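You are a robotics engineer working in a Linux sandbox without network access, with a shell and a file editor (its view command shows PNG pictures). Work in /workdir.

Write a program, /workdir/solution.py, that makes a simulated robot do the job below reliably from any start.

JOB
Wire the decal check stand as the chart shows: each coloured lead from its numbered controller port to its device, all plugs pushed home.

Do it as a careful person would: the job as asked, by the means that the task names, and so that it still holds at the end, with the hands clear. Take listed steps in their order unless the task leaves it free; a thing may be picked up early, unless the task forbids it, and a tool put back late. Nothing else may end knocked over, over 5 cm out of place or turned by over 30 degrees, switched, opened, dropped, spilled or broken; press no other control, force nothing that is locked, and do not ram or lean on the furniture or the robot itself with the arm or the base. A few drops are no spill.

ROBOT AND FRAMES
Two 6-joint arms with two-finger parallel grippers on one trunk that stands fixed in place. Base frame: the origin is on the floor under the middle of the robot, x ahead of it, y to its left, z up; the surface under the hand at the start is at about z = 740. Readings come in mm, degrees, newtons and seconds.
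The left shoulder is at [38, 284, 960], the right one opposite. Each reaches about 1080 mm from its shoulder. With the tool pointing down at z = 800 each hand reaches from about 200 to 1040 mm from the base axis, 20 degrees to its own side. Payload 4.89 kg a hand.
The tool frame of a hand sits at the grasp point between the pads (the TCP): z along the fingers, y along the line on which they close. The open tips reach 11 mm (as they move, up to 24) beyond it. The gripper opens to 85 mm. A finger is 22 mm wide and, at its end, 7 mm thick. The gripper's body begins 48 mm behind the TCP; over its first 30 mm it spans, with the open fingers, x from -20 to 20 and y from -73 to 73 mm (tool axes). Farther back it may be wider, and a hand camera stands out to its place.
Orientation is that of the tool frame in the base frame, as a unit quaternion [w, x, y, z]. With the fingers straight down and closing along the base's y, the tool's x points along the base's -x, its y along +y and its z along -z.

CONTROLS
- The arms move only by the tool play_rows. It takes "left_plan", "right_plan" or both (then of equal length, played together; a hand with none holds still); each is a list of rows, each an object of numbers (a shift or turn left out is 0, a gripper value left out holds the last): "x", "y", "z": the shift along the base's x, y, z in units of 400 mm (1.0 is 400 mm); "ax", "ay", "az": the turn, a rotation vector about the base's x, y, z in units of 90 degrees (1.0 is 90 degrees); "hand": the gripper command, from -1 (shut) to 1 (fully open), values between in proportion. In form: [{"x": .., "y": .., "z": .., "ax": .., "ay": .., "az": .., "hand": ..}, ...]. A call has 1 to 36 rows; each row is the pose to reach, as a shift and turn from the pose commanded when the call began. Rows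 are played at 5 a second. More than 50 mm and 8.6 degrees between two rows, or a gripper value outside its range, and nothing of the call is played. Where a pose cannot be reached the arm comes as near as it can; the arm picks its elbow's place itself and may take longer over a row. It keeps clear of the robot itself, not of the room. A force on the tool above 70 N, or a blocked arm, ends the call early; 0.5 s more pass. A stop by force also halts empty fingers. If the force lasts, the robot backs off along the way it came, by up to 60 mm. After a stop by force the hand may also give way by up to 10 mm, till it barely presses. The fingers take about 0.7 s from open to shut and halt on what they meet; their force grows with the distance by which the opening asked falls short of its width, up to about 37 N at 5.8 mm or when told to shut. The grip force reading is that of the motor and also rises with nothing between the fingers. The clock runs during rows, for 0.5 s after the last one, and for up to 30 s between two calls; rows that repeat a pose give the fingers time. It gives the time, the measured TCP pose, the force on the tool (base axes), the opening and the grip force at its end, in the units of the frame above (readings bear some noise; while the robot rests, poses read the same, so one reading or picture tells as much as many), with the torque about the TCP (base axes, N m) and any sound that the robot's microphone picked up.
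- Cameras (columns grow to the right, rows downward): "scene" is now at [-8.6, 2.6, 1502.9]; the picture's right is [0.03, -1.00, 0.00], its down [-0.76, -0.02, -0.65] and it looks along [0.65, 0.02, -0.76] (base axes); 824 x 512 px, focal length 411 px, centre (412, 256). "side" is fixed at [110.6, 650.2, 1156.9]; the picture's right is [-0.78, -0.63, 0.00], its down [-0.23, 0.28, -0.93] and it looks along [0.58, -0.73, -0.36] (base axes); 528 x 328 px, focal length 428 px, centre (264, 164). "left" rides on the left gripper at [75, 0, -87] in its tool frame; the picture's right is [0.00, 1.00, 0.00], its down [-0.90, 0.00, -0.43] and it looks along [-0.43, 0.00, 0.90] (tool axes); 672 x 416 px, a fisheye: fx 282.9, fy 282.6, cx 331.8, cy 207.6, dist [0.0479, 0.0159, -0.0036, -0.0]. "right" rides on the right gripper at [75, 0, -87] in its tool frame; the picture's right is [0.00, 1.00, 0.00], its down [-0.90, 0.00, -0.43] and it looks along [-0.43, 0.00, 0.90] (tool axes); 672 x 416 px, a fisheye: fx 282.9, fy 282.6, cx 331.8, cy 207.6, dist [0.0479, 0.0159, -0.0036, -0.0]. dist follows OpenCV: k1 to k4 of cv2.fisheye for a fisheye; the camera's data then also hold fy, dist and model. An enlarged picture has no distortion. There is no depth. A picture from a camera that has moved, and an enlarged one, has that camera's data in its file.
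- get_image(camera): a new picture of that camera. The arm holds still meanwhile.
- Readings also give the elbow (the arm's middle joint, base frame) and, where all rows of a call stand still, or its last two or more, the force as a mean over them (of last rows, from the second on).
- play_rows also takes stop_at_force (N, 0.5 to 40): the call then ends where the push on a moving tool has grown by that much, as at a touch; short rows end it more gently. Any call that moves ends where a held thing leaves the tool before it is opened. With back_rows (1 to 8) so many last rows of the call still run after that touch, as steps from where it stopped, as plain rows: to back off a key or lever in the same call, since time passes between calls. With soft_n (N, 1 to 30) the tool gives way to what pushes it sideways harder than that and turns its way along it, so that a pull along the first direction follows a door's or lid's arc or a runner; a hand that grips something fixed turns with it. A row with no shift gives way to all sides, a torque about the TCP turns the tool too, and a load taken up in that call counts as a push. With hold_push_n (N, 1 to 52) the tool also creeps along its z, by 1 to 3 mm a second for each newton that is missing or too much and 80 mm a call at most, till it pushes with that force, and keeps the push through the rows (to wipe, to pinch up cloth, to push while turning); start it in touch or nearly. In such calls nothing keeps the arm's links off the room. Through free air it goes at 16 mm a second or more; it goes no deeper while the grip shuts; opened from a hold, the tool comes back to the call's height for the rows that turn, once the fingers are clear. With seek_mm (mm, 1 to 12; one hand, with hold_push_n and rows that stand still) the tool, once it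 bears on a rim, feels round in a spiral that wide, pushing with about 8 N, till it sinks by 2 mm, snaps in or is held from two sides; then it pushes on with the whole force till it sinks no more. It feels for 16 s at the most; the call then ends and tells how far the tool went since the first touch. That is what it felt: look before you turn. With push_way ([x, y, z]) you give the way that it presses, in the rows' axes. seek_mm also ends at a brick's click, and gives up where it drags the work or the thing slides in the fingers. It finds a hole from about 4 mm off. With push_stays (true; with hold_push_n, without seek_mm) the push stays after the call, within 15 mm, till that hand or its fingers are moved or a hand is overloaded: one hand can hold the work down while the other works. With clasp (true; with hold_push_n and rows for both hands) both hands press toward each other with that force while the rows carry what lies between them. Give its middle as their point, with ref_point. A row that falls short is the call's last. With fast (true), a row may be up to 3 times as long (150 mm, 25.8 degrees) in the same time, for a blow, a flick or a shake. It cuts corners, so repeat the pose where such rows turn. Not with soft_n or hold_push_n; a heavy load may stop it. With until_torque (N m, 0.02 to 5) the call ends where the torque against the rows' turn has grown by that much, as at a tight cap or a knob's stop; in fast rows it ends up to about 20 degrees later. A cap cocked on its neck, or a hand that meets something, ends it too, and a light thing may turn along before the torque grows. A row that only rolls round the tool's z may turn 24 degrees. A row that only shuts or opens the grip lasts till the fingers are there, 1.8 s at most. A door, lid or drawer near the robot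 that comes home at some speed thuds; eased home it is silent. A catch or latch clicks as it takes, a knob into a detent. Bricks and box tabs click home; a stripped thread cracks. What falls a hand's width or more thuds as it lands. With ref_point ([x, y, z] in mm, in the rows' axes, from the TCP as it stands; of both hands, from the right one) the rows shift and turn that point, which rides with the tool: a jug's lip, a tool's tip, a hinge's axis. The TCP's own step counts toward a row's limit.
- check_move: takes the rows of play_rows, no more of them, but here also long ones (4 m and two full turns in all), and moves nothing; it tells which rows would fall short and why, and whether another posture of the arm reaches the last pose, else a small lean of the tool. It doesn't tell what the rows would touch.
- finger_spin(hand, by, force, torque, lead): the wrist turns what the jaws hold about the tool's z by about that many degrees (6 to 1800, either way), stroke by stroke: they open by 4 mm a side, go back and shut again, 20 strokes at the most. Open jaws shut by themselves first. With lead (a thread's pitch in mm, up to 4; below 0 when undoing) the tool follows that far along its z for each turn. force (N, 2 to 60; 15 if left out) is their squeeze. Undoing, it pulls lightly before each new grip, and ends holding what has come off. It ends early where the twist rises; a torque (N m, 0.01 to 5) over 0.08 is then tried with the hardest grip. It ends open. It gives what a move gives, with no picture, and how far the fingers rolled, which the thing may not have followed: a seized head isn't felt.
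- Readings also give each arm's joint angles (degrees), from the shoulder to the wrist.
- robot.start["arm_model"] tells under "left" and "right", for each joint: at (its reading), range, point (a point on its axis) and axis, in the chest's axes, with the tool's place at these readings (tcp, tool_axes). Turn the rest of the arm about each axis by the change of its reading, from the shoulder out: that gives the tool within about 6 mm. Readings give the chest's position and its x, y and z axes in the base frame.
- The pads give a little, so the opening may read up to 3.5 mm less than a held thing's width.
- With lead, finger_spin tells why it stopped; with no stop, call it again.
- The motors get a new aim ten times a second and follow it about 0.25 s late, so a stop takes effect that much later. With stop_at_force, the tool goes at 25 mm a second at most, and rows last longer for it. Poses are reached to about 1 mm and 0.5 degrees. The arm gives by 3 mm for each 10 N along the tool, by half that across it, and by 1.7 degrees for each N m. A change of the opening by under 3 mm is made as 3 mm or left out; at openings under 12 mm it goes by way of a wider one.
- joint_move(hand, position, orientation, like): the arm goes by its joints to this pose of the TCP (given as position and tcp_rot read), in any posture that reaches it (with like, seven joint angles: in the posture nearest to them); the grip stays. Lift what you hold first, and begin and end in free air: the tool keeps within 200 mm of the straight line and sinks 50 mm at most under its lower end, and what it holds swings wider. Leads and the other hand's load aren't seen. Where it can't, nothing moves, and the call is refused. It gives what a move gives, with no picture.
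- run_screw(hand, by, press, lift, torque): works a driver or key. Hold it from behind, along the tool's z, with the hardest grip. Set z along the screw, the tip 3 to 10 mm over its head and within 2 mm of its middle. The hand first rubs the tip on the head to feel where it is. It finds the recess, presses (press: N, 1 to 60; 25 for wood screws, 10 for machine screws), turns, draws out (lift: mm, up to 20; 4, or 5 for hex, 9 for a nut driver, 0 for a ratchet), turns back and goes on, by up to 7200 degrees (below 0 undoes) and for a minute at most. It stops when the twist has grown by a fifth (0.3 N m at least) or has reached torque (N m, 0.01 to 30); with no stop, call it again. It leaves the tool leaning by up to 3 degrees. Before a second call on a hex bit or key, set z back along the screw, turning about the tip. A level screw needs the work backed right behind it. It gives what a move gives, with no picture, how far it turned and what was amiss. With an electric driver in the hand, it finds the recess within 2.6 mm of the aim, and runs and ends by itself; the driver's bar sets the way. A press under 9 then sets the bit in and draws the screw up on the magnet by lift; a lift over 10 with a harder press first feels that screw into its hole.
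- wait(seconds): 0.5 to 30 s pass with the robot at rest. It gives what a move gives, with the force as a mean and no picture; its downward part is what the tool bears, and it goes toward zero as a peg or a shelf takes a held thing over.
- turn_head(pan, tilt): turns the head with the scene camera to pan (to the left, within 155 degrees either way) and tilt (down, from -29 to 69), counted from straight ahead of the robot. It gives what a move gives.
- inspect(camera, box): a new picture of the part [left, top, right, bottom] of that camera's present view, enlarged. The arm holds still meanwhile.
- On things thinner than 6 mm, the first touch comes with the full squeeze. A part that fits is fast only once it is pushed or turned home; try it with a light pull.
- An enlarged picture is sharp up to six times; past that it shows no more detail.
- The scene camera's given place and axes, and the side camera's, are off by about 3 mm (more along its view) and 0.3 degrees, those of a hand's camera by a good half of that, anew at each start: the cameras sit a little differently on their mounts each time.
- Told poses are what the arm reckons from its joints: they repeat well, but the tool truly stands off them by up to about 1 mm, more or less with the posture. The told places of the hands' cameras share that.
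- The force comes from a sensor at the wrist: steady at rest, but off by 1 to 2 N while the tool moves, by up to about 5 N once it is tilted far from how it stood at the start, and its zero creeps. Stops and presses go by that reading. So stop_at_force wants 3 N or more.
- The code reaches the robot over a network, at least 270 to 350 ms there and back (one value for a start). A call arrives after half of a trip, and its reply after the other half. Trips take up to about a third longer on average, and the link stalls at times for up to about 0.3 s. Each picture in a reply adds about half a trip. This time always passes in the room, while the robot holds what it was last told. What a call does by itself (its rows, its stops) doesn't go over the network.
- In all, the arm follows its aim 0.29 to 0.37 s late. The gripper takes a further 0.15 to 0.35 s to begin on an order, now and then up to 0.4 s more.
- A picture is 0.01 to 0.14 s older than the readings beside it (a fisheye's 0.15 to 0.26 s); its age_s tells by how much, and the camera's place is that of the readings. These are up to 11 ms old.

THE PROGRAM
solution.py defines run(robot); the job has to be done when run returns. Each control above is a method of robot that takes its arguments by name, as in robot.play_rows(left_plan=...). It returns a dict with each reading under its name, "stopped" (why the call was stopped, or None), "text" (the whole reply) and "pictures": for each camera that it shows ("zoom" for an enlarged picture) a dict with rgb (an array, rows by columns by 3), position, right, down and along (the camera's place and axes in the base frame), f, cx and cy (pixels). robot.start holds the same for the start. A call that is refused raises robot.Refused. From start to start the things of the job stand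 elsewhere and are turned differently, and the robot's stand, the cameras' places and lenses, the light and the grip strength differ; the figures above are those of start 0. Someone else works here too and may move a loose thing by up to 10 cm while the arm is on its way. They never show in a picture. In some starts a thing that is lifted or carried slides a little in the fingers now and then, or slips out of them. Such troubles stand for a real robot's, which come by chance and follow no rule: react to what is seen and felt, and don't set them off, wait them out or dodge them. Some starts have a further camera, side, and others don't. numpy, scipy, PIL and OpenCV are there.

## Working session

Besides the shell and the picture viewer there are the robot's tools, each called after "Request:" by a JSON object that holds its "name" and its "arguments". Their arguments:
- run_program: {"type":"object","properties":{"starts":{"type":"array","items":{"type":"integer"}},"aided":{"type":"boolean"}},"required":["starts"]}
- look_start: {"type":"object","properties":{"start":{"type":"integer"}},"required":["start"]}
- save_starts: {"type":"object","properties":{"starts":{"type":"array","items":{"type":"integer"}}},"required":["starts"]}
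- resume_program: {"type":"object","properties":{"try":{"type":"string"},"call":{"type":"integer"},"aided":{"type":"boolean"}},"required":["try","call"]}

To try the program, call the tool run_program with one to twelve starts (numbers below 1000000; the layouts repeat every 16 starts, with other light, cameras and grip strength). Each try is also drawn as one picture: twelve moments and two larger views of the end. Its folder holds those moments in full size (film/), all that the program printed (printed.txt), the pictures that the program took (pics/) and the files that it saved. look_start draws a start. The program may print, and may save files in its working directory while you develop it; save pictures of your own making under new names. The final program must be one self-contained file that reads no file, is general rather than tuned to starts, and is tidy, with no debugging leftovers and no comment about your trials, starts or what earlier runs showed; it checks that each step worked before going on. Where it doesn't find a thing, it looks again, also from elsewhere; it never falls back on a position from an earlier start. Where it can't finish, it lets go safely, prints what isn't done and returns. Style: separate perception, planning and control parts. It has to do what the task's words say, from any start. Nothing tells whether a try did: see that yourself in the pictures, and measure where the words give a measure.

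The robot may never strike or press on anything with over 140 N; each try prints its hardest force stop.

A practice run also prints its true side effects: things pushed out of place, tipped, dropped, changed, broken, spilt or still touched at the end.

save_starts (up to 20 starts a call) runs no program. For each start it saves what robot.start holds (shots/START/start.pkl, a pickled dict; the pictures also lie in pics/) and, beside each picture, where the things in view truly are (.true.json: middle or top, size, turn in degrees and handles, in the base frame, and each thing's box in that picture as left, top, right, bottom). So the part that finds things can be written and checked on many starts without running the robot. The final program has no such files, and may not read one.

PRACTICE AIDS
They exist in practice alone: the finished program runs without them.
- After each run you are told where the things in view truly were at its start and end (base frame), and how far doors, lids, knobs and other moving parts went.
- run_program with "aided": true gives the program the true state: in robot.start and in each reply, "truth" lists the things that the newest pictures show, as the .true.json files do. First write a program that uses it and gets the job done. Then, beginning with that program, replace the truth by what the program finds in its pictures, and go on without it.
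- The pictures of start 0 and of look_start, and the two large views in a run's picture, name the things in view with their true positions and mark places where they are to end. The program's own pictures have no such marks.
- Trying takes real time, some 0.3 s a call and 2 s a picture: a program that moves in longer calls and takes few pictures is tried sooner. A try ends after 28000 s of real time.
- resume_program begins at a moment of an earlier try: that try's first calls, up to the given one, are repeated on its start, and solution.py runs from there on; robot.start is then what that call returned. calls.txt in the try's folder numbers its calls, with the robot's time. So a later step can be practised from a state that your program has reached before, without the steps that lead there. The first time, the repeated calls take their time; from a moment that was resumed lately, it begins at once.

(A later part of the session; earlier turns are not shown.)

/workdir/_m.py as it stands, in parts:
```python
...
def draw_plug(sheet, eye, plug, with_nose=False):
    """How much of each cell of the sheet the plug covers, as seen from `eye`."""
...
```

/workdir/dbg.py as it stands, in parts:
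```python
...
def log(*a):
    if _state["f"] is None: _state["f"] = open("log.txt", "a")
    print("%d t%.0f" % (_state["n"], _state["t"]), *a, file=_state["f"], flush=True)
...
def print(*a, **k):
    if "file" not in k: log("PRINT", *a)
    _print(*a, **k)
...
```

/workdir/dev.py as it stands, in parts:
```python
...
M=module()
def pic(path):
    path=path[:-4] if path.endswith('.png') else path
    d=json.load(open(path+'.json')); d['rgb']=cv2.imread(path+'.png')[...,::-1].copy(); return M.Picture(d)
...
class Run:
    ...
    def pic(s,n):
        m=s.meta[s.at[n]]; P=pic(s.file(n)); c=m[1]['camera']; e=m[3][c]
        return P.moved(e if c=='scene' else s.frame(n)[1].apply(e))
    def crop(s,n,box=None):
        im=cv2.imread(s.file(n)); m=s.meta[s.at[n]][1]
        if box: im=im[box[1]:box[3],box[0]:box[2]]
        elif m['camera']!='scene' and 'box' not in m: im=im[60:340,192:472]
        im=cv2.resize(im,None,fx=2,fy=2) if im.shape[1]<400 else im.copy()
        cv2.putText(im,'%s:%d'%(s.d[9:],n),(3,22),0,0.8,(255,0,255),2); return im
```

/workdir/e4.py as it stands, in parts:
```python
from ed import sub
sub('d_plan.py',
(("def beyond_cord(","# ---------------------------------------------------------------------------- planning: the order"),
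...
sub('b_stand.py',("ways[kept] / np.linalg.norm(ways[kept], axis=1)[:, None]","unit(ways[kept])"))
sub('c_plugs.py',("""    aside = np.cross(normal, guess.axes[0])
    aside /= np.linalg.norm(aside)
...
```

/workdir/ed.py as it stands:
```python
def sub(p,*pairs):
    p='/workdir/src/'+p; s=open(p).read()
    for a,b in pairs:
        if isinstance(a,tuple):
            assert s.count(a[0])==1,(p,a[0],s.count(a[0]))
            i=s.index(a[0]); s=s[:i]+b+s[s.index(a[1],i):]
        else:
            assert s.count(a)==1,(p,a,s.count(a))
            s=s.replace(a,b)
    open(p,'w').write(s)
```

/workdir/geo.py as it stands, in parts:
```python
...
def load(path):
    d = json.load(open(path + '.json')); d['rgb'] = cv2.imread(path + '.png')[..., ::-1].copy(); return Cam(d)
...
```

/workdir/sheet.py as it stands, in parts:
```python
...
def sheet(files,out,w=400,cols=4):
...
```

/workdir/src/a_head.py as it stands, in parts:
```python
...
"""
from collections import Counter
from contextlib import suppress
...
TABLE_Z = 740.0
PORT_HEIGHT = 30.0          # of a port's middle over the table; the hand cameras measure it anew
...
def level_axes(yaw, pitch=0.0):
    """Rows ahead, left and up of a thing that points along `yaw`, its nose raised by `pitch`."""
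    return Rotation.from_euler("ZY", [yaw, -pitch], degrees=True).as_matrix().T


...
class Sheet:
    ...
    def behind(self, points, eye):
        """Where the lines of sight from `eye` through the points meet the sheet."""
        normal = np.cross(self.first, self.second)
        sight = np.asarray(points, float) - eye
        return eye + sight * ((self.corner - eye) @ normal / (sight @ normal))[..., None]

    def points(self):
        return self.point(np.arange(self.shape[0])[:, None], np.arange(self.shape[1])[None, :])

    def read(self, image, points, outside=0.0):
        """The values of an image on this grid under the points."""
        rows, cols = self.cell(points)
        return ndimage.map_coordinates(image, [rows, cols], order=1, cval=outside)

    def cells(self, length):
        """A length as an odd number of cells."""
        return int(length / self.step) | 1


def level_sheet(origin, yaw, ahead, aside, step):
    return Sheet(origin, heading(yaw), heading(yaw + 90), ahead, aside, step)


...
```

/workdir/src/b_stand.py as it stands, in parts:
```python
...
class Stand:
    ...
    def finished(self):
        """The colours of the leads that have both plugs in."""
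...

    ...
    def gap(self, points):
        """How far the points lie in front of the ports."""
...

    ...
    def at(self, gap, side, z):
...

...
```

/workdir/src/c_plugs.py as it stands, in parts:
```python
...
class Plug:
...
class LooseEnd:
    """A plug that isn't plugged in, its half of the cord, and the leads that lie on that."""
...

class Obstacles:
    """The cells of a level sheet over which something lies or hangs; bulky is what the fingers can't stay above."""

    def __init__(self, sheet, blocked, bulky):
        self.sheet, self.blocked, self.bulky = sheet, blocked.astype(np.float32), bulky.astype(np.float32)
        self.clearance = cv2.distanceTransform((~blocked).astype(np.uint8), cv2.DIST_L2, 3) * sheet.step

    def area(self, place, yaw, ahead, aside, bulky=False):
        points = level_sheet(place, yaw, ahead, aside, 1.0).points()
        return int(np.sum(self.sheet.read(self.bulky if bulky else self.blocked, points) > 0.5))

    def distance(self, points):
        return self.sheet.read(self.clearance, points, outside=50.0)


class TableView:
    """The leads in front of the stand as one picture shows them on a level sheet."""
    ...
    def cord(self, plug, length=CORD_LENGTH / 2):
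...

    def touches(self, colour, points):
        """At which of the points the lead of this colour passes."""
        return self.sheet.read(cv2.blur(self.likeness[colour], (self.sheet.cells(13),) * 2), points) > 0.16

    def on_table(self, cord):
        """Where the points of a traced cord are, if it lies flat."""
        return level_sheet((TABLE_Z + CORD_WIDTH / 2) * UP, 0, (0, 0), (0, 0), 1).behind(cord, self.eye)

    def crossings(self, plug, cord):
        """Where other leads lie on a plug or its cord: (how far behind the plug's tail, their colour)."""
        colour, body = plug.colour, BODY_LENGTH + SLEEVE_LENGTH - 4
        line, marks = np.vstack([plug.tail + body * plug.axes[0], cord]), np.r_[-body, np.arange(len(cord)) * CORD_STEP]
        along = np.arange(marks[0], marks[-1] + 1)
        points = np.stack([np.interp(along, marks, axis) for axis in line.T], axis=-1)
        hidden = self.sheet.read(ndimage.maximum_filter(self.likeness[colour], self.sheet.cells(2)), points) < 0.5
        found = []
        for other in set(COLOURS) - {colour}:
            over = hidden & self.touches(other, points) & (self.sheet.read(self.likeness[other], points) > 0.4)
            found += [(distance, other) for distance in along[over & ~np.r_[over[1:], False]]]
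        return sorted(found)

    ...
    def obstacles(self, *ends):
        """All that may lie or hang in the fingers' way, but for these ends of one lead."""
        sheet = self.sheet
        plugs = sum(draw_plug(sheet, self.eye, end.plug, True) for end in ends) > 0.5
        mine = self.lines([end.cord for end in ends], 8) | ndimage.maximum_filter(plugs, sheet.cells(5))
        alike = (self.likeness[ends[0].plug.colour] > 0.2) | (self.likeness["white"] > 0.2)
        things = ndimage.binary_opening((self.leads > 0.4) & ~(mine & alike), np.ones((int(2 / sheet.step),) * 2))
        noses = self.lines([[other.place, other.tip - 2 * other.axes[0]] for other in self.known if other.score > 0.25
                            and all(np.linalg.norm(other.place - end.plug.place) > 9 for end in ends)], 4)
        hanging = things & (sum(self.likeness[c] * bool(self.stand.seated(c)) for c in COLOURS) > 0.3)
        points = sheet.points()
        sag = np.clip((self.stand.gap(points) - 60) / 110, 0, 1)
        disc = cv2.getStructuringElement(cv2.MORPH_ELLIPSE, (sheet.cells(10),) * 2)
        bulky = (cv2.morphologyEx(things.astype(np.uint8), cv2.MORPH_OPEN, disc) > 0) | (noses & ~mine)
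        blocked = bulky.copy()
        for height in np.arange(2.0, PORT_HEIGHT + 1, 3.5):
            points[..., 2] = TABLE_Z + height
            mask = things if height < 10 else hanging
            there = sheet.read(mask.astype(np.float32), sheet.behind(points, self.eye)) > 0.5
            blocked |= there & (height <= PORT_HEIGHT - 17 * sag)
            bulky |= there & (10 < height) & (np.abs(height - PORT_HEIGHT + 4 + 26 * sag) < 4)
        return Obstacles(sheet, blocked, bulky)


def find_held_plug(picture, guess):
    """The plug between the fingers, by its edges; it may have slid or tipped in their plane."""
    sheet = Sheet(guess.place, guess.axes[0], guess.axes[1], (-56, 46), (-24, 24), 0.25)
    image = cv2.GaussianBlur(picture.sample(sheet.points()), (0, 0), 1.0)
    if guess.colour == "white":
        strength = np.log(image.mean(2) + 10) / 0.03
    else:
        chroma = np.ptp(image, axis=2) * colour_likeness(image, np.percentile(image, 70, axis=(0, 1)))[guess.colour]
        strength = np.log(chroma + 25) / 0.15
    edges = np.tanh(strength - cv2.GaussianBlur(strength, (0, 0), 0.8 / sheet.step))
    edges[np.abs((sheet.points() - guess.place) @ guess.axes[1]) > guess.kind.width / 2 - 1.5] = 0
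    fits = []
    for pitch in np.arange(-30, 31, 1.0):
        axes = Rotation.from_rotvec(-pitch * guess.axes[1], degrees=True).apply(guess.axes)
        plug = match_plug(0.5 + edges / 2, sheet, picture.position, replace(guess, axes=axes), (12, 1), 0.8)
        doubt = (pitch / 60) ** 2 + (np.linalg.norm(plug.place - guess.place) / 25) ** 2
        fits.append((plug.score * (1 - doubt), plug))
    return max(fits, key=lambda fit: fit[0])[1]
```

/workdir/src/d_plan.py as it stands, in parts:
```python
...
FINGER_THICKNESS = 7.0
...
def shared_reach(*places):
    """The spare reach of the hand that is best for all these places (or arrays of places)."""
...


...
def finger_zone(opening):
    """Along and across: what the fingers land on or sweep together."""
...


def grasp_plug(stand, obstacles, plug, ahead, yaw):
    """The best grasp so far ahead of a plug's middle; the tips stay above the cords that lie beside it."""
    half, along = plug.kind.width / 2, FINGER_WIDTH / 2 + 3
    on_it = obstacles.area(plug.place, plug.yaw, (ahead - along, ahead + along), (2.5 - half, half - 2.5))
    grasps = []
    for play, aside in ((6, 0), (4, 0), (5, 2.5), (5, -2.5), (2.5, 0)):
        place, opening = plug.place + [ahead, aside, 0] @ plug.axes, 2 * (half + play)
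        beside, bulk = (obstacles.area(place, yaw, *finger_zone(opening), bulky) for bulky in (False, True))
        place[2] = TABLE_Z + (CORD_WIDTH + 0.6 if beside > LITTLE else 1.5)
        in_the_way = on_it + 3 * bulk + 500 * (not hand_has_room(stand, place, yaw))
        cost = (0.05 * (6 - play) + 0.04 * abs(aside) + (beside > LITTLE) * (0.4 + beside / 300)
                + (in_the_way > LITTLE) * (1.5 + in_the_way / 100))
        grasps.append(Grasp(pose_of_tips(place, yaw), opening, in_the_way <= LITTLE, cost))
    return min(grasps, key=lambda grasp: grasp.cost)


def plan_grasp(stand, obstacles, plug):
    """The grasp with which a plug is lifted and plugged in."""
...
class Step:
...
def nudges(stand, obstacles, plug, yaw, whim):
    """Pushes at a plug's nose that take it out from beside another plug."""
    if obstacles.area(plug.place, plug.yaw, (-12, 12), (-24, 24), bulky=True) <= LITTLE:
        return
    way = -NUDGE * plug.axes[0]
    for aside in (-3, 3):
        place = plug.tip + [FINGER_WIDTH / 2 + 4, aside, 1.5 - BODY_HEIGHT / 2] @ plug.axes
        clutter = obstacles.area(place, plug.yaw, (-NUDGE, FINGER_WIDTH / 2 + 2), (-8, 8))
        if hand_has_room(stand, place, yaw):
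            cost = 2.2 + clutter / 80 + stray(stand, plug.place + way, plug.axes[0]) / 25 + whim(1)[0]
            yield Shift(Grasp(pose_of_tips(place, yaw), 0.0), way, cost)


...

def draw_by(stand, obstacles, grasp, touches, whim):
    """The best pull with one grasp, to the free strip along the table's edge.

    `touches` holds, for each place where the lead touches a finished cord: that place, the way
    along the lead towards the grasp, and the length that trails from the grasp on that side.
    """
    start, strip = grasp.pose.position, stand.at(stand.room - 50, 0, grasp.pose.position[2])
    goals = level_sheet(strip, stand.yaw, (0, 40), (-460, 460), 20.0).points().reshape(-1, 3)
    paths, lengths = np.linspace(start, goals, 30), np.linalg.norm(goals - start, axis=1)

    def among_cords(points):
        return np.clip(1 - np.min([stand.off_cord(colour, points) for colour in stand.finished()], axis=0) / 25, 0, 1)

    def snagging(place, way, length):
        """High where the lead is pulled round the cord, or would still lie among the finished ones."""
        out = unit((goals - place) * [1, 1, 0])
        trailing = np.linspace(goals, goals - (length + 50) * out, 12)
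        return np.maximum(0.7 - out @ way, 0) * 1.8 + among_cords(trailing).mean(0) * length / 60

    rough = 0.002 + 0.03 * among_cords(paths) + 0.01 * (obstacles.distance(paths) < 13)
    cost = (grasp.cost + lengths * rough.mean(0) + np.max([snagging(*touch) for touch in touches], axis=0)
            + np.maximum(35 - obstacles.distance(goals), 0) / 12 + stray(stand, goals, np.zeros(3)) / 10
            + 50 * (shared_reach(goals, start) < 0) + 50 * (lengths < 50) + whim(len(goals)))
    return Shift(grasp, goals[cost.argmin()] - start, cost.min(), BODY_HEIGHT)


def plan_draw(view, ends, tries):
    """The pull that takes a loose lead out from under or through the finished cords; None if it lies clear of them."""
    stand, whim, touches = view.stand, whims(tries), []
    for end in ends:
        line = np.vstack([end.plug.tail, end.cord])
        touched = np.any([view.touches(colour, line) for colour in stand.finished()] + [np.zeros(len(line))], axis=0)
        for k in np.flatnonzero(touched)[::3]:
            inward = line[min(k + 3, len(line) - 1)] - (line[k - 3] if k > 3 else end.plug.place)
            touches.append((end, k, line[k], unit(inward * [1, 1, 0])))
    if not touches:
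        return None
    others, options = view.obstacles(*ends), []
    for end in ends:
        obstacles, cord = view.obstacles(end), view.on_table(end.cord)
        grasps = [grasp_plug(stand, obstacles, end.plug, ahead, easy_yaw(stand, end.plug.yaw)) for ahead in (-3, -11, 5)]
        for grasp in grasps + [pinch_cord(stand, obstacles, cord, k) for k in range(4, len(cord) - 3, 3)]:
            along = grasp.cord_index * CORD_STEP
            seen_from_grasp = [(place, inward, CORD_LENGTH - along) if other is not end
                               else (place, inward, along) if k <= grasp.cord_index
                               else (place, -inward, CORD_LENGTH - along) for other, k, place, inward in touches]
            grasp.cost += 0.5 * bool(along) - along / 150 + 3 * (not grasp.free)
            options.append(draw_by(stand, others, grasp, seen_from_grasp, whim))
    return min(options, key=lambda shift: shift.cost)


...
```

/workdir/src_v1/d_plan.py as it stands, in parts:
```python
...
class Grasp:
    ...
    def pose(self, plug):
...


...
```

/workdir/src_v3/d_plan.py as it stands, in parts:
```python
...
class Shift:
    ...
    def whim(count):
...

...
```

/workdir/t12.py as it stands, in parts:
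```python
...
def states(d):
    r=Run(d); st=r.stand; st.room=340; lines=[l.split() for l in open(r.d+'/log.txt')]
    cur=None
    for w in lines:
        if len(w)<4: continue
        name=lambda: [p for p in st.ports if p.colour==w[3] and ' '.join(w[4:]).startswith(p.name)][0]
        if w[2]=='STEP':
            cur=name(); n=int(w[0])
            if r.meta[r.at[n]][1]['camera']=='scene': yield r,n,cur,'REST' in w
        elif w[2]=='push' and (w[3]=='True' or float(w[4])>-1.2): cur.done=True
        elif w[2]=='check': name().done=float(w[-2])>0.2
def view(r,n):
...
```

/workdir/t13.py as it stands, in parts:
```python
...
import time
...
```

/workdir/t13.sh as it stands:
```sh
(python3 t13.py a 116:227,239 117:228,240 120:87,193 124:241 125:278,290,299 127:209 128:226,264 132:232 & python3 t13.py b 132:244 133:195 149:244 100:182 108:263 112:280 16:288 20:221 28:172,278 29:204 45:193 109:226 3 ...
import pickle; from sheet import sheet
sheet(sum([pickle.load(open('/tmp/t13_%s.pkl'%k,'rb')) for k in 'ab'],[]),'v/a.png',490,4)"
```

View /workdir/v/a.png

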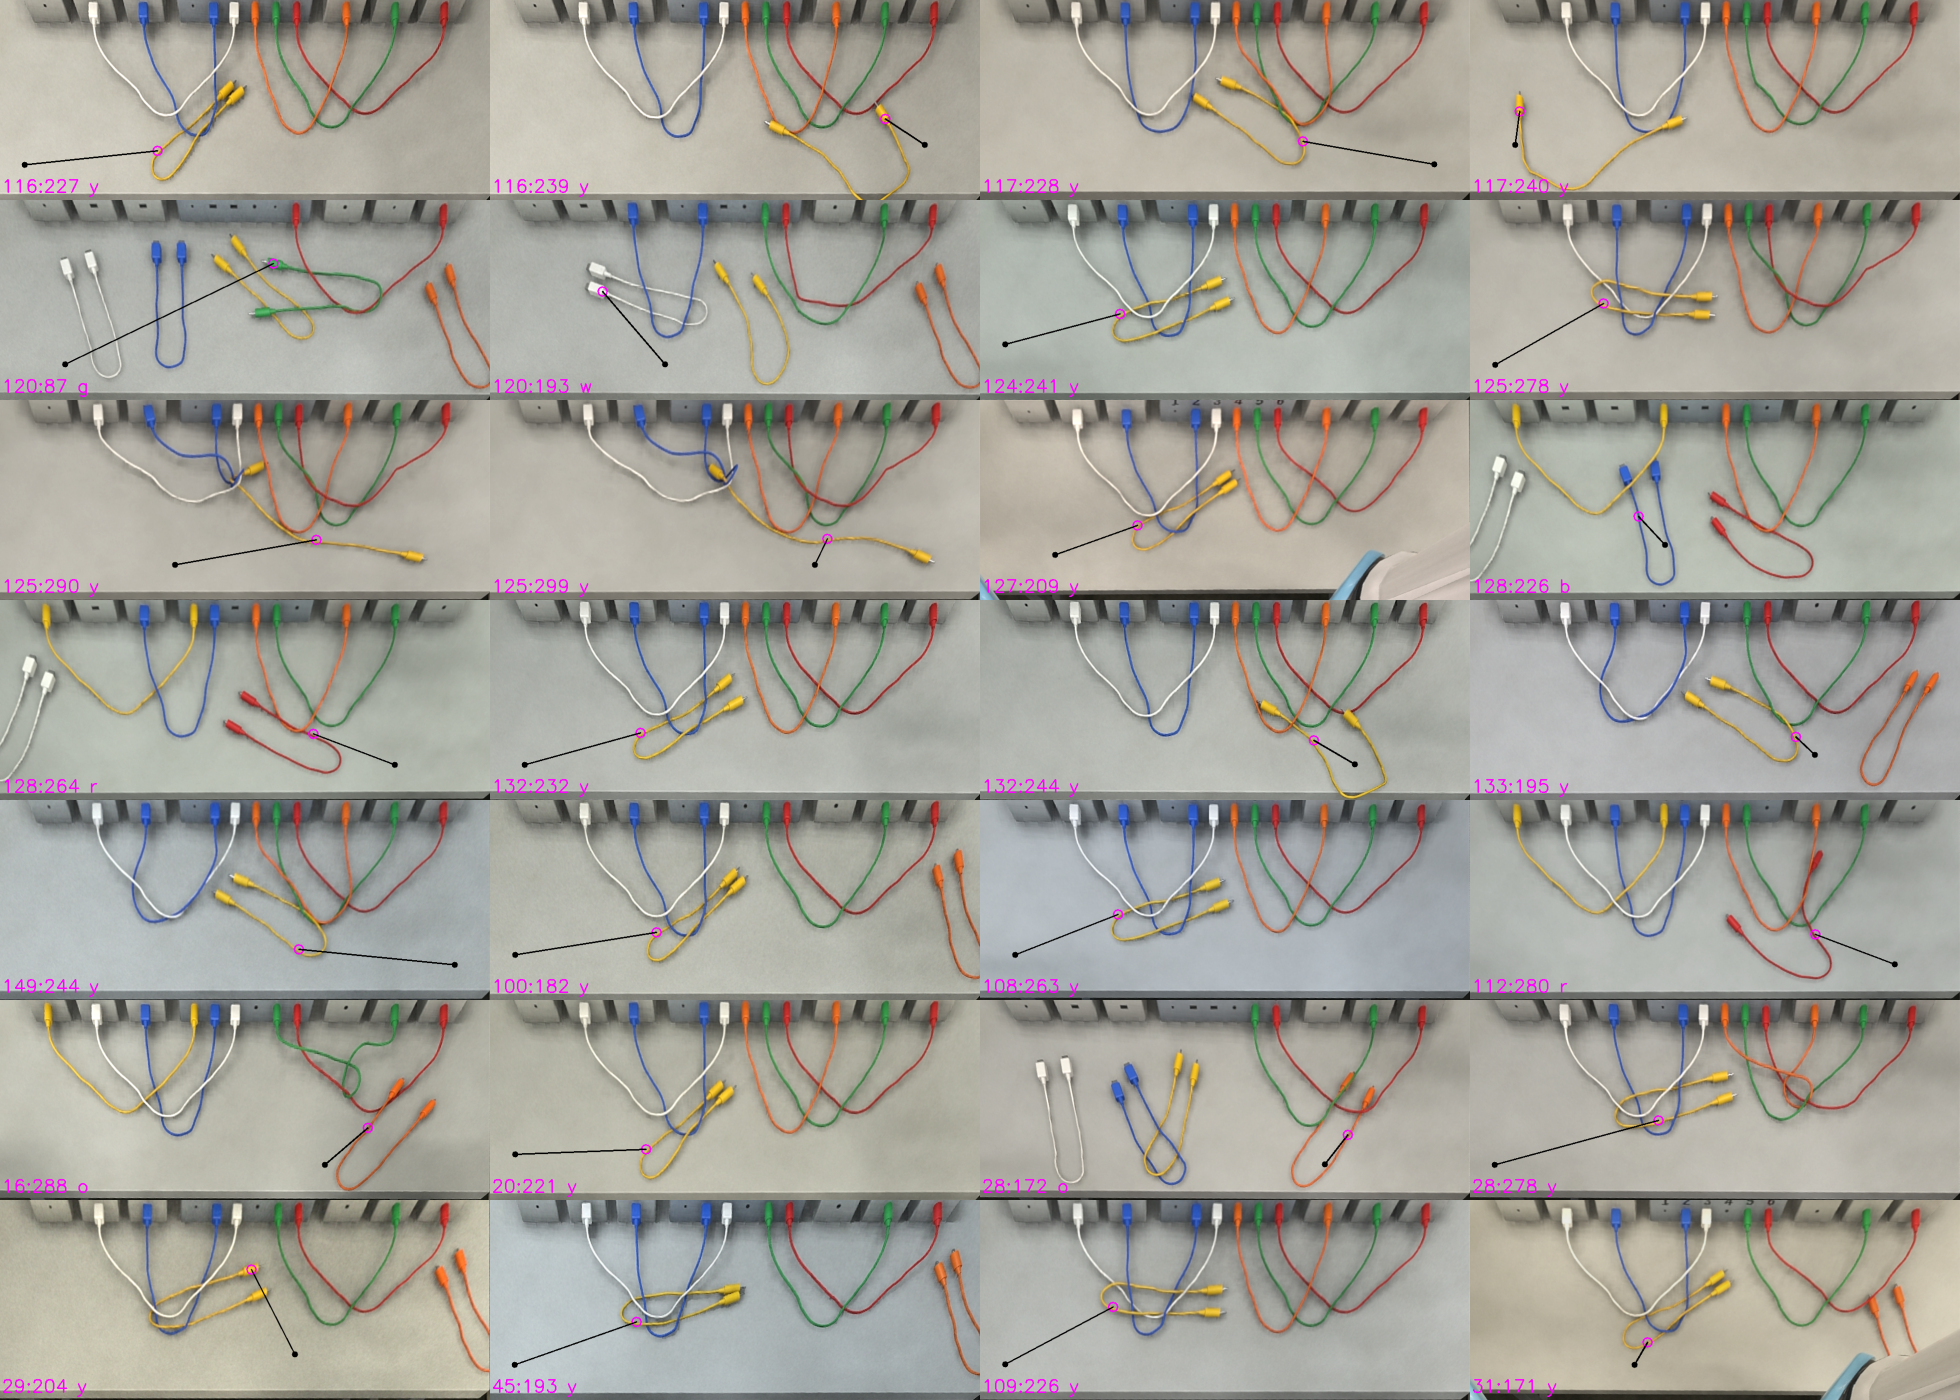

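```bash
cd /workdir && python3 - <<'E'
from ed import sub
sub('d_plan.py',
("""        return np.maximum(0.7 - out @ way, 0) * 1.8 + among_cords(trailing).mean(0) * length / 60
""","""        left_in = np.maximum(length + 70 - np.linalg.norm(goals - place, axis=1), 0)
        return 1.8 * np.maximum(0.7 - out @ way, 0) + (left_in + among_cords(trailing).mean(0) * length) / 70
"""))
E
bash t13.sh
```

```text
132 244 0.8 22 1.0 1.2 | 133 195 0.8 43 1.0 2.1 | 149 244 0.8 40 1.0 2.5 | 100 182 0.8 40 1.0 1.7 | 108 263 0.9 43 1.1 1.6 | 112 280 0.9 34 1.0 2.1 | 16 288 0.8 19 1.0 1.2 | 20 221 0.9 40 1.0 1.5 | 28 172 0.7 16 0.9 1.1 | 28 278 0.9 28 1.0 5.4 | 29 204 0.8 13 0.9 4.3 | 45 193 0.8 43 1.0 2.0 | 109 226 0.8 43 1.0 1.7 | 31 171 0.8 43 1.0 2.5 | 116 227 0.9 40 1.0 1.5 | 116 239 0.8 10 0.9 1.1 | 117 228 0.8 43 1.0 1.5 | 117 240 0.8 0 0.6 1.2 | 120 87 0.7 0 0.0 2.6 | 120 193 0.8 34 1.0 6.0 | 124 241 0.8 43 1.2 1.7 | 125 278 0.8 43 0.9 1.7 | 125 290 0.8 43 0.9 2.6 | 125 299 0.8 43 0.9 1.7 | 127 209 0.9 43 1.2 2.3 | 128 226 0.8 16 0.9 1.1 | 128 264 0.8 31 0.9 1.3 | 132 232 0.8 43 1.1 1.6 | 
```

View /workdir/v/a.png

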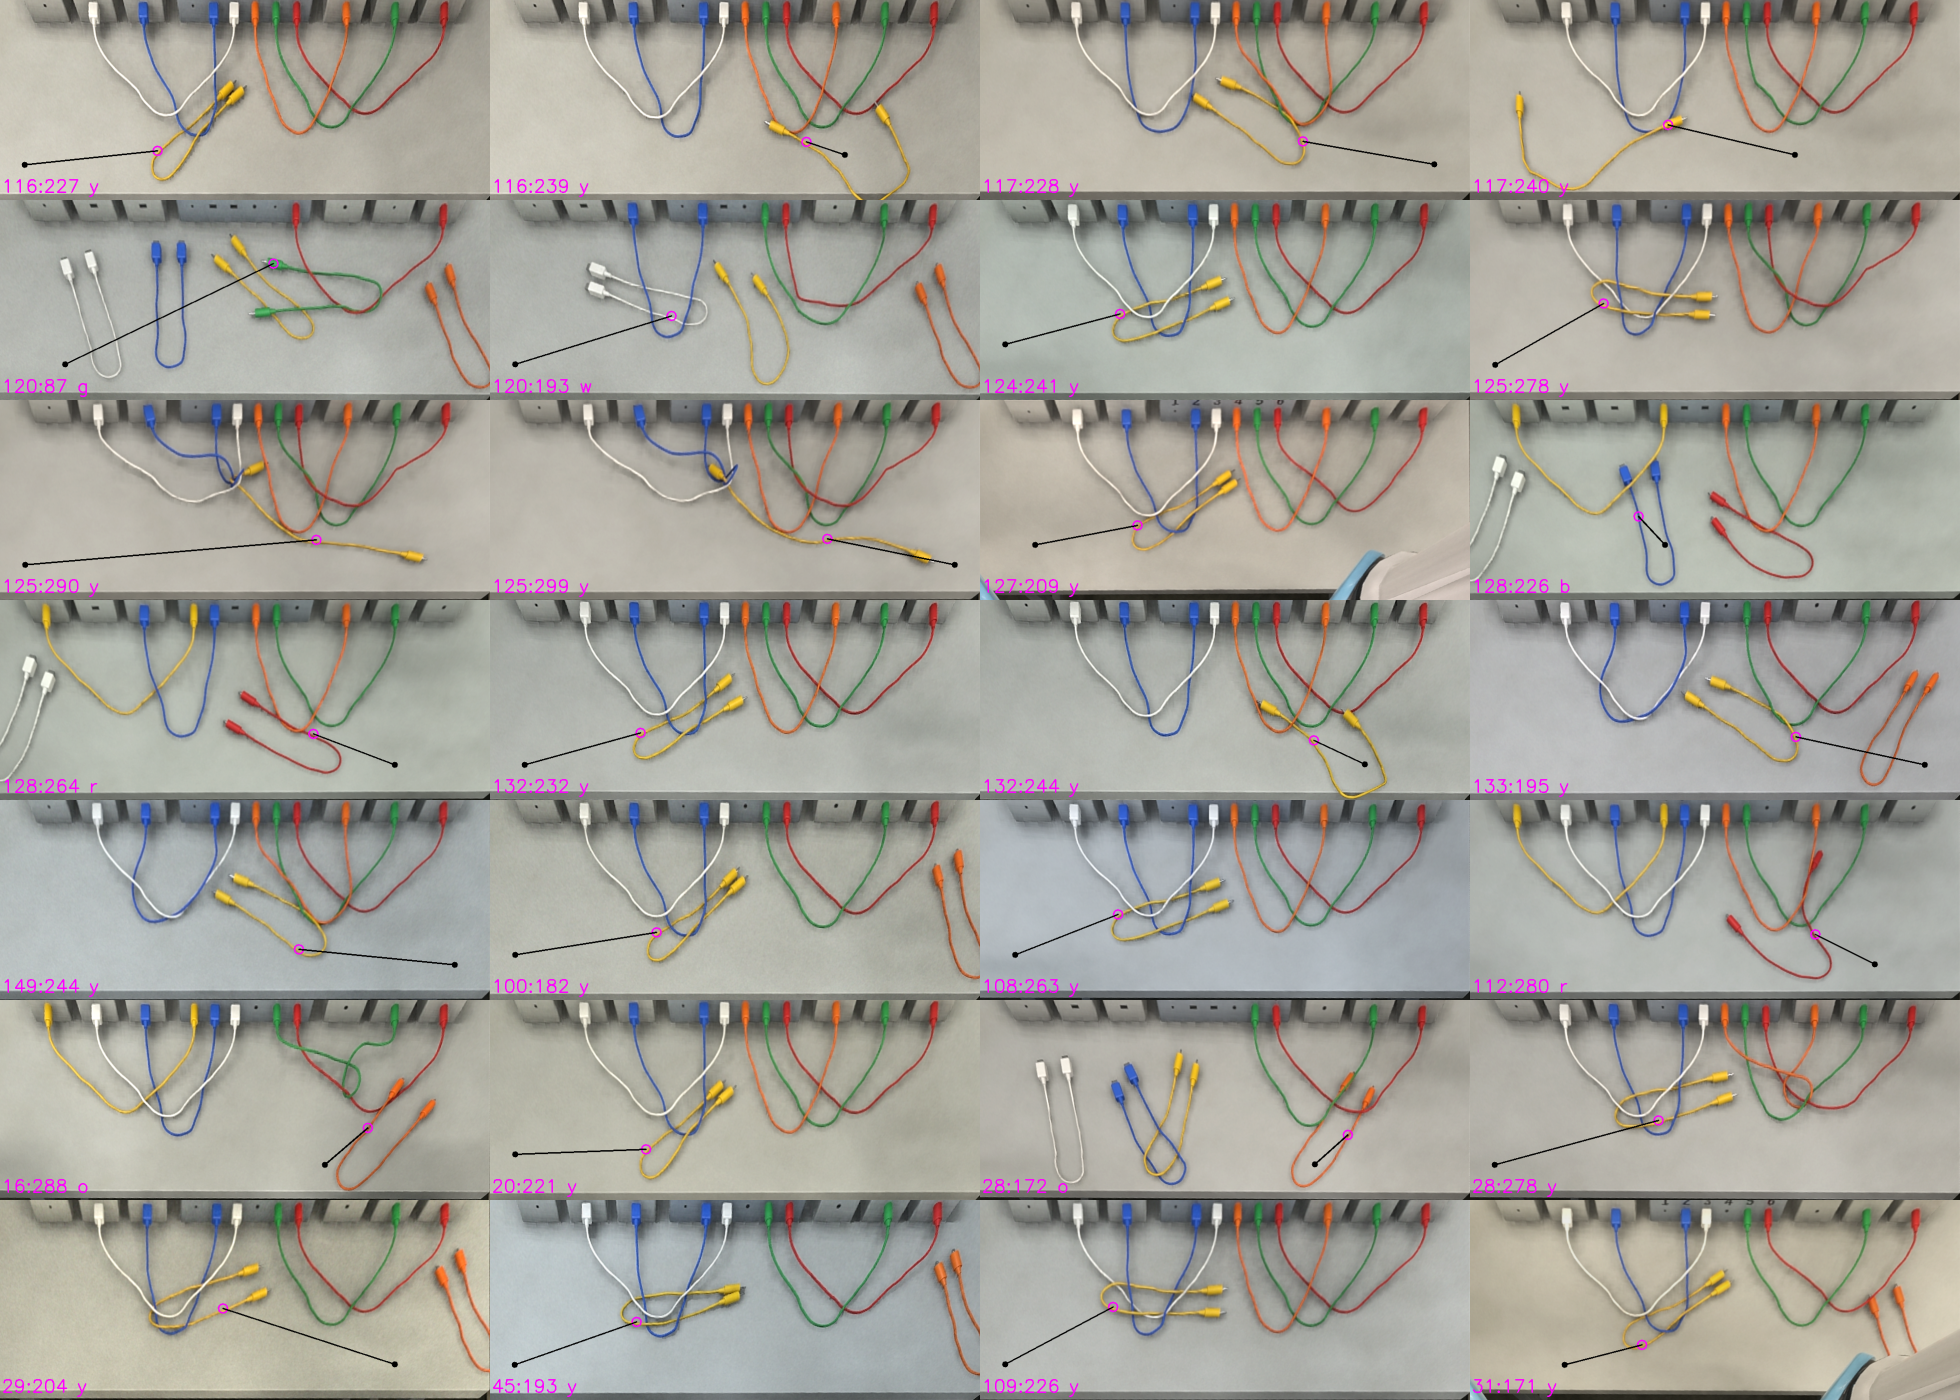

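```bash
cd /workdir && cat > t14.py <<'E'
# replay close looks: free or not, now and then
from t12 import *
out=[];cnt=Counter=__import__('collections').Counter()
for d in sorted(x for x in os.listdir('runs') if x[:3] in sys.argv[2:] and not x.endswith(('start20','start53'))):
    lines=[l for l in open('runs/'+d+'/log.txt') if ' . ' not in l[:16]]
    for r,n,port,rest in states(d):
        i=[k for k,l in enumerate(lines) if l.startswith('%d '%n) and ' STEP ' in l][0]
        j=i+1
        while j<len(lines) and ' STEP ' not in lines[j]: j+=1
        blk=lines[i:j]; cl=[l for l in blk if ' close ' in l]; g=[l for l in blk if ' grasp ' in l]
        if not cl or not g: continue
        m=re.search(r'\[(.*?)\] (-?\d+)',lines[i]); place=np.array(m.group(1).split(),float); yaw=float(m.group(2))
        if len(cl)>1: continue
        k=int(cl[-1].split()[0]); was=g[0].split()[3]=='True'
        sh=M.level_sheet(place,yaw,(-135,70),(-85,85),0.5); W=M.TableView(r.pic(k),sh,r.stand)
        off=np.array(re.search(r'\[(.*?)\] (-?\d+)',cl[-1]).group(1).split(),float); dy=float(re.search(r'\[(.*?)\] (-?\d+)',cl[-1]).group(2))
        p=M.Plug(port.colour,port.kind,place+off,M.level_axes(yaw+dy),0.8); end=M.LooseEnd(p,W.cord(p,100))
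        gr=M.plan_grasp(r.stand,W.obstacles(end),p); cnt[was,bool(gr.free)]+=1
        if was and not gr.free:
            im=r.crop(k); cv2.putText(im,'POP' if any('heard: pop' in l for l in open('runs/'+d+'/log.txt') if k<int(l.split()[0])<k+8) else '',(3,60),0,1,(0,0,255),2); out.append(im)
print(cnt); pickle.dump(out,open('/tmp/t14_%s.pkl'%sys.argv[1],'wb'))
E
python3 - <<'E'
from ed import sub
sub('c_plugs.py',("""        blocked = bulky.copy()
""","""        bulky |= hanging & ndimage.maximum_filter(plugs, sheet.cells(6))
        blocked = bulky.copy()
"""))
sub('d_plan.py',("def draw_by(stand, obstacles, grasp, touches, whim):","def draw_by(view, obstacles, grasp, touches, whim):"),
("    start, strip = grasp.pose.position, stand.at(stand.room - 50, 0, grasp.pose.position[2])\n    goals = level_sheet(strip, stand.yaw, (0, 40), (-460, 460), 20.0).points().reshape(-1, 3)\n    paths, lengths = np.linspace(start, goals, 30)",
 "    stand, start = view.stand, grasp.pose.position\n    goals = level_sheet(stand.at(stand.room - 50, 0, start[2]), stand.yaw, (0, 40), (-460, 460), 20.0).points().reshape(-1, 3)\n    paths, lengths = np.linspace(start, goals, 60)"),
("            + 50 * (shared_reach(goals, start) < 0) + 50 * (lengths < 50) + whim(len(goals)))","            + 3 * view.touches(stand.finished(), paths).any(0) + whim(len(goals))\n            + 50 * (shared_reach(goals, start) < 0) + 50 * (lengths < 50))"),
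("""        touched = np.any([view.touches(colour, line) for colour in stand.finished()] + [np.zeros(len(line))], axis=0)
        for k in np.flatnonzero(touched)[::3]:""","""        for k in np.flatnonzero(view.touches(stand.finished(), line))[::3]:"""),
("draw_by(stand, others,","draw_by(view, others,"))
sub('c_plugs.py',(("    def touches(self, colour, points):","    def on_table"),'''    def touches(self, colours, points):
        """At which of the points a lead of one of these colours passes."""
        likeness = sum((self.likeness[colour] for colour in colours), np.zeros(self.sheet.shape))
        return self.sheet.read(cv2.blur(likeness, (self.sheet.cells(13),) * 2), points) > 0.16

'''),("self.touches(other, points)","self.touches([other], points)"))
E
time (python3 t14.py a 012 & python3 t14.py b 013 014; wait); python3 -c "
import pickle; from sheet import sheet
o=sum([pickle.load(open('/tmp/t14_%s.pkl'%k,'rb')) for k in 'ab'],[]); print(len(o)); sheet(o[:30],'v/a.png',330,6)"
```

```text
Counter({(True, True): 216, (False, False): 12, (True, False): 6, (False, True): 1})
Counter({(True, True): 363, (False, False): 39, (True, False): 15, (False, True): 1})
21
real	1m4.979s
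user	1m28.410s
sys	0m11.207s
```

View /workdir/v/a.png

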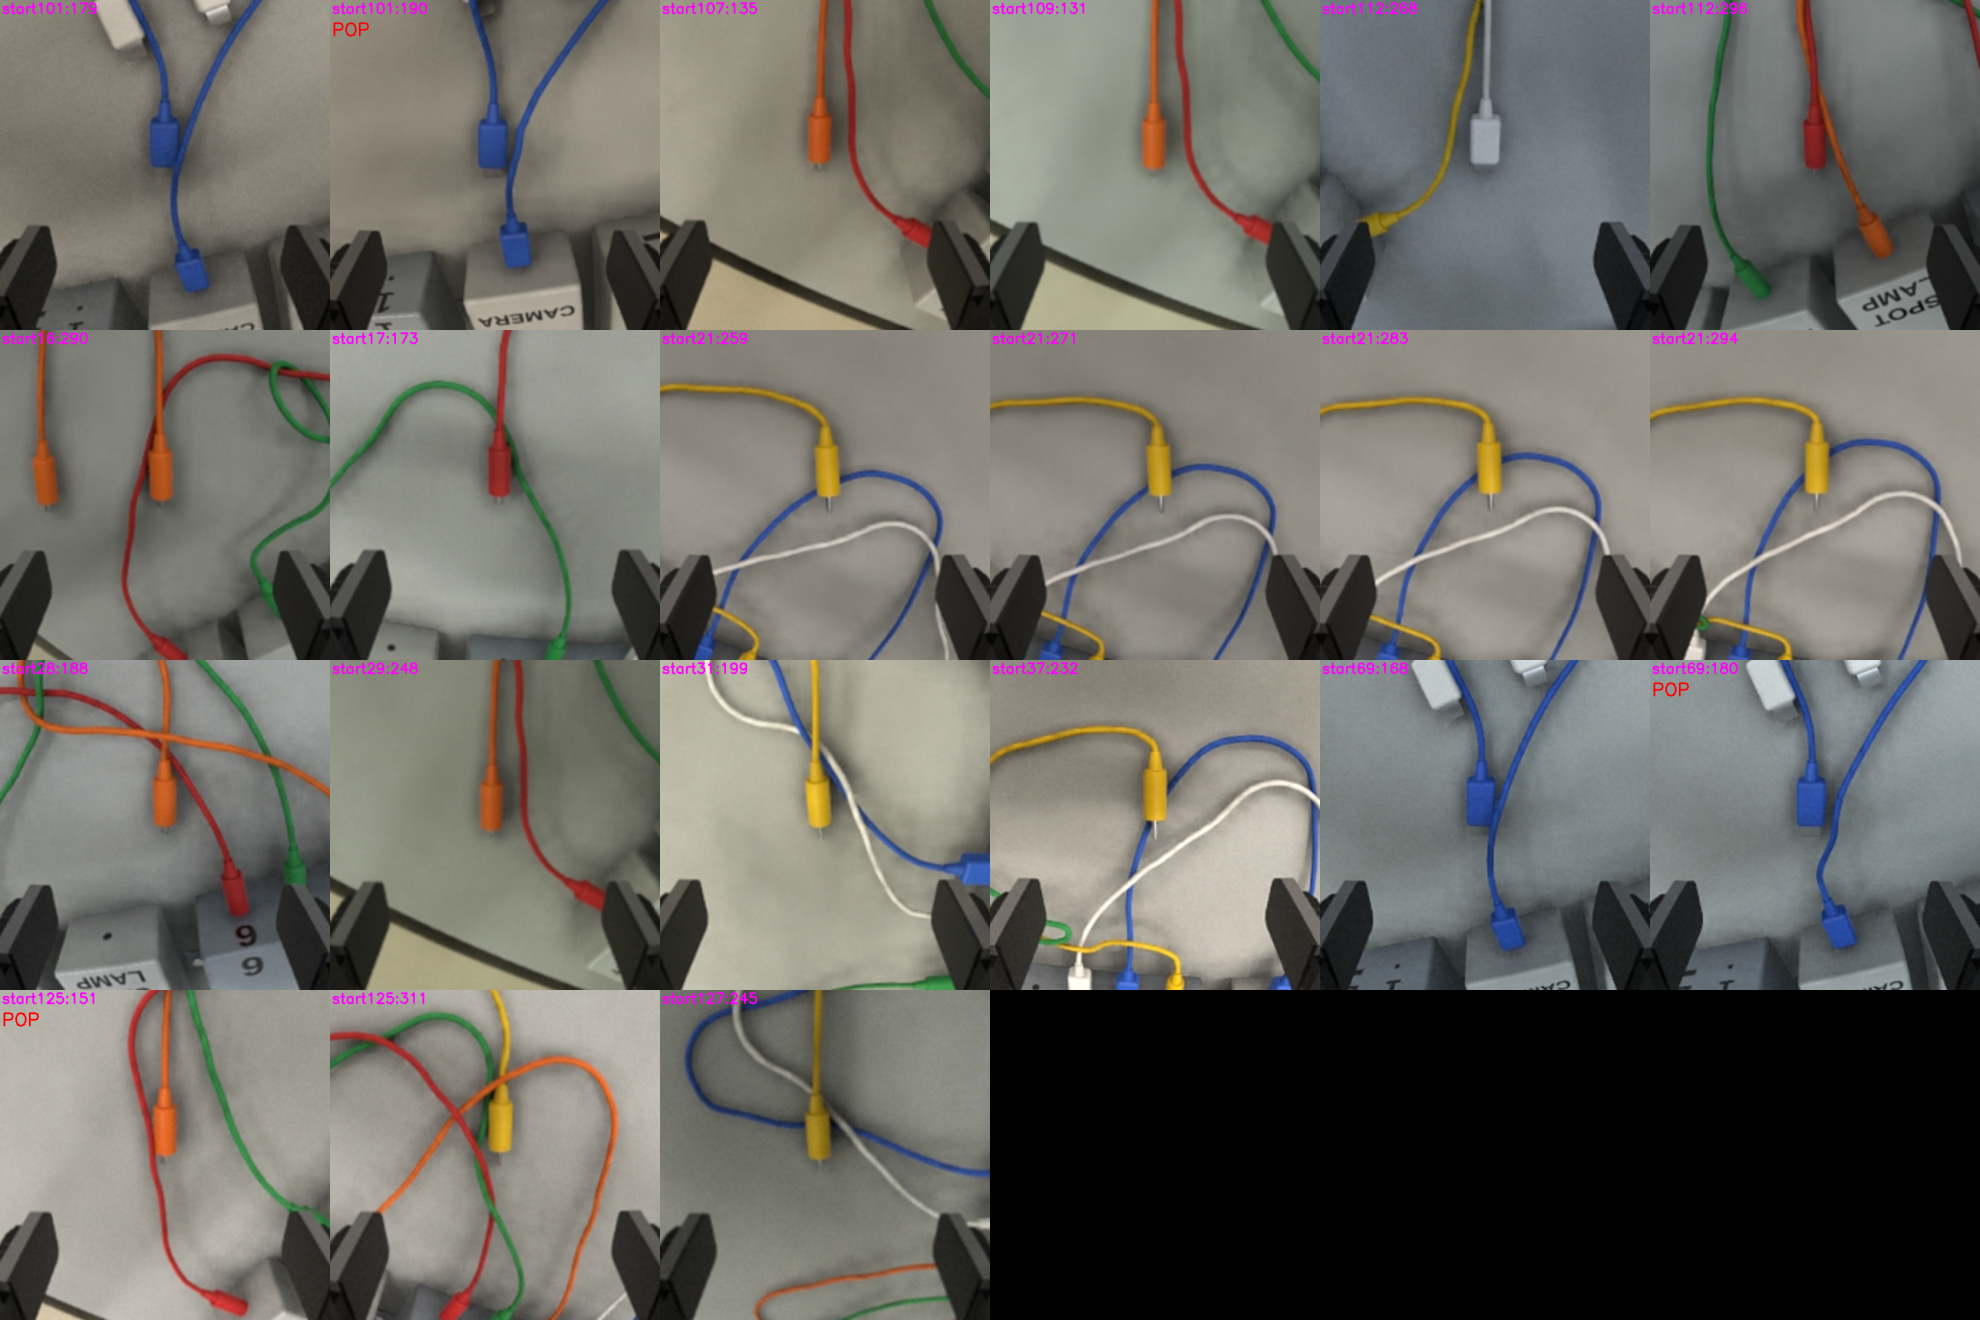

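```bash
cd /workdir && python3 - <<'E'
from ed import sub
sub('c_plugs.py',
(("class Obstacles:","    def distance("),'''class Obstacles:
    """The cells of a level sheet over which something lies or hangs, in layers.

    "all" is everything, "plugs" what the fingers can't stay above, "raised" the fast cords that they could catch.
    """

    def __init__(self, sheet, **layers):
        self.sheet, self.layers = sheet, {name: layer.astype(np.float32) for name, layer in layers.items()}
        self.clearance = cv2.distanceTransform((~layers["all"]).astype(np.uint8), cv2.DIST_L2, 3) * sheet.step

    def area(self, place, yaw, ahead, aside, layer="all"):
        points = level_sheet(place, yaw, ahead, aside, 1.0).points()
        return int(np.sum(self.sheet.read(self.layers[layer], points) > 0.5))

'''),
(("        bulky |= hanging & ndimage.maximum_filter(plugs","def find_held_plug"),'''        blocked, raised = bulky.copy(), hanging & ndimage.minimum_filter(plugs, sheet.cells(1))
        for height in np.arange(2.0, PORT_HEIGHT + 1, 3.5):
            points[..., 2] = TABLE_Z + height
            mask = things if height < 10 else hanging
            there = sheet.read(mask.astype(np.float32), sheet.behind(points, self.eye)) > 0.5
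            blocked |= there & (height <= PORT_HEIGHT - 17 * sag)
            raised |= there & (10 < height) & (np.abs(height - PORT_HEIGHT + 4 + 26 * sag) < 4)
        return Obstacles(sheet, all=blocked, plugs=bulky, raised=raised)


'''))
sub('d_plan.py',
("""        beside, bulk = (obstacles.area(place, yaw, *finger_zone(opening), bulky) for bulky in (False, True))
""","""        beside, bulk = (obstacles.area(place, yaw, *finger_zone(opening), layer) for layer in ("all", "plugs"))
        caught = obstacles.area(place, yaw, *finger_zone(opening - FINGER_THICKNESS), "raised")
"""),("on_it + 3 * bulk +","on_it + 3 * (bulk + caught) +"),("(-24, 24), bulky=True)",'(-24, 24), "plugs")'))
E
time (python3 t14.py a 012 & python3 t14.py b 013 014; wait); python3 -c "
import pickle; from sheet import sheet
o=sum([pickle.load(open('/tmp/t14_%s.pkl'%k,'rb')) for k in 'ab'],[]); print(len(o)); sheet(o[:30],'v/a.png',250,6)"
```

```text
Counter({(True, True): 219, (False, False): 12, (True, False): 3, (False, True): 1})
Counter({(True, True): 374, (False, False): 38, (True, False): 4, (False, True): 2})
7
real	1m1.313s
user	1m26.089s
sys	0m11.234s
```

View /workdir/v/a.png

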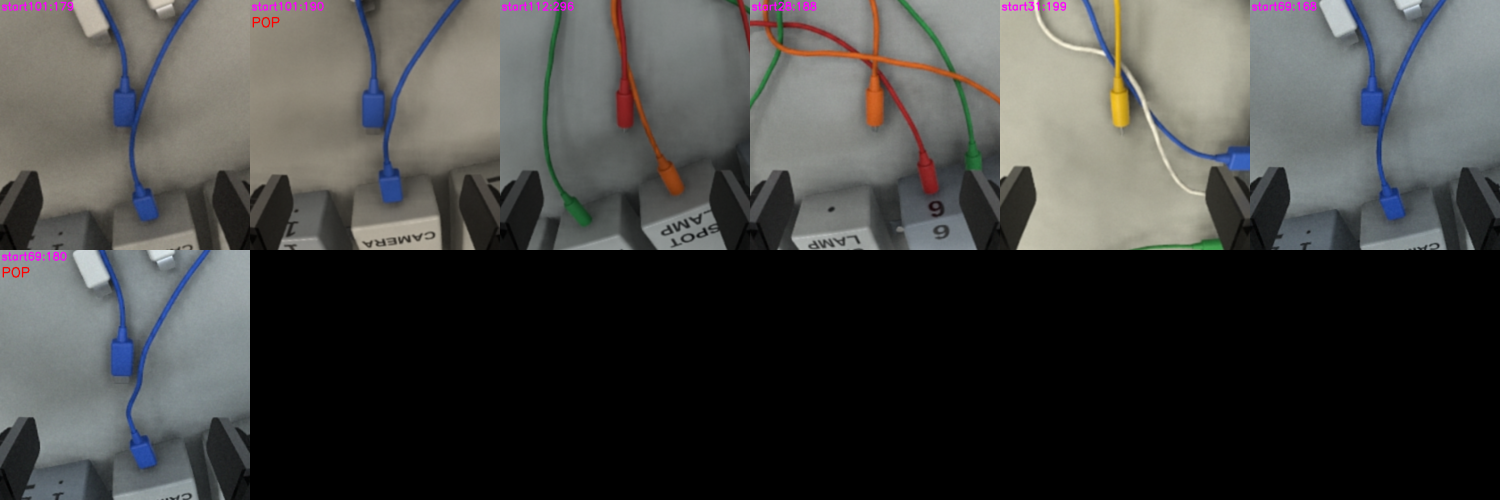

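```bash
cd /workdir && python3 - <<'E'
from t12 import *
from scipy import ndimage
for d,k in (('014_start125',151),('014_start125',311),('013_start21',259),('013_start17',173),('013_start16',290),('014_start127',245),('013_start37',232),('014_start149',276)):
    lines=[l for l in open('runs/'+d+'/log.txt') if ' . ' not in l[:16]]
    for r,n,port,rest in states(d):
        if n!=k-2: continue
        li=[l for l in lines if l.startswith('%d '%n) and ' STEP ' in l][0]; cl=[l for l in lines if l.startswith('%d '%k) and ' close ' in l][0]
        g=lambda l:(np.array(re.search(r'\[(.*?)\] (-?\d+)',l).group(1).split(),float),float(re.search(r'\[(.*?)\] (-?\d+)',l).group(2)))
        place,yaw=g(li); off,dy=g(cl)
        sh=M.level_sheet(place,yaw,(-135,70),(-85,85),0.5); W=M.TableView(r.pic(k),sh,r.stand)
        p=M.Plug(port.colour,port.kind,place+off,M.level_axes(yaw+dy),0.8)
        pl=M.draw_plug(sh,W.eye,p)>0.5; h=(sum(W.likeness[c] for c in r.stand.finished())>0.3)&(W.likeness[p.colour]<0.2)
        body=np.abs((sh.points()-p.place)@p.axes[0]+3)<13
        print(d,k,'gap',round(r.stand.gap(p.place)),[int((h&body&(ndimage.distance_transform_edt(~pl)*0.5<=t)).sum()/4) for t in (0,0.5,1,1.5,2.5)])
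E
```

```text
014_start125 151 gap 133 [0, 6, 15, 25, 46]
014_start125 311 gap 163 [0, 0, 1, 10, 34]
013_start21 259 gap 201 [0, 0, 0, 1, 5]
013_start17 173 gap 160 [0, 2, 7, 13, 29]
013_start16 290 gap 136 [0, 0, 4, 13, 32]
014_start127 245 gap 150 [0, 0, 0, 0, 4]
013_start37 232 gap 177 [0, 0, 0, 2, 10]
014_start149 276 gap 183 [0, 0, 0, 0, 0]
```

```bash
cd /workdir && python3 - <<'E'
from ed import sub
sub('c_plugs.py',("hanging & ndimage.minimum_filter(plugs, sheet.cells(1))","hanging & ndimage.maximum_filter(plugs, 3)"))
E
python3 t13.py a 120:193 28:278 125:278 127:209 29:204 && python3 mk.py
```

```text
120 193 0.9 16 1.0 6.5 | 28 278 1.0 28 1.0 5.3 | 125 278 0.9 43 0.9 1.7 | 127 209 1.0 43 1.2 2.3 | 29 204 0.9 13 0.9 4.3 | 
```

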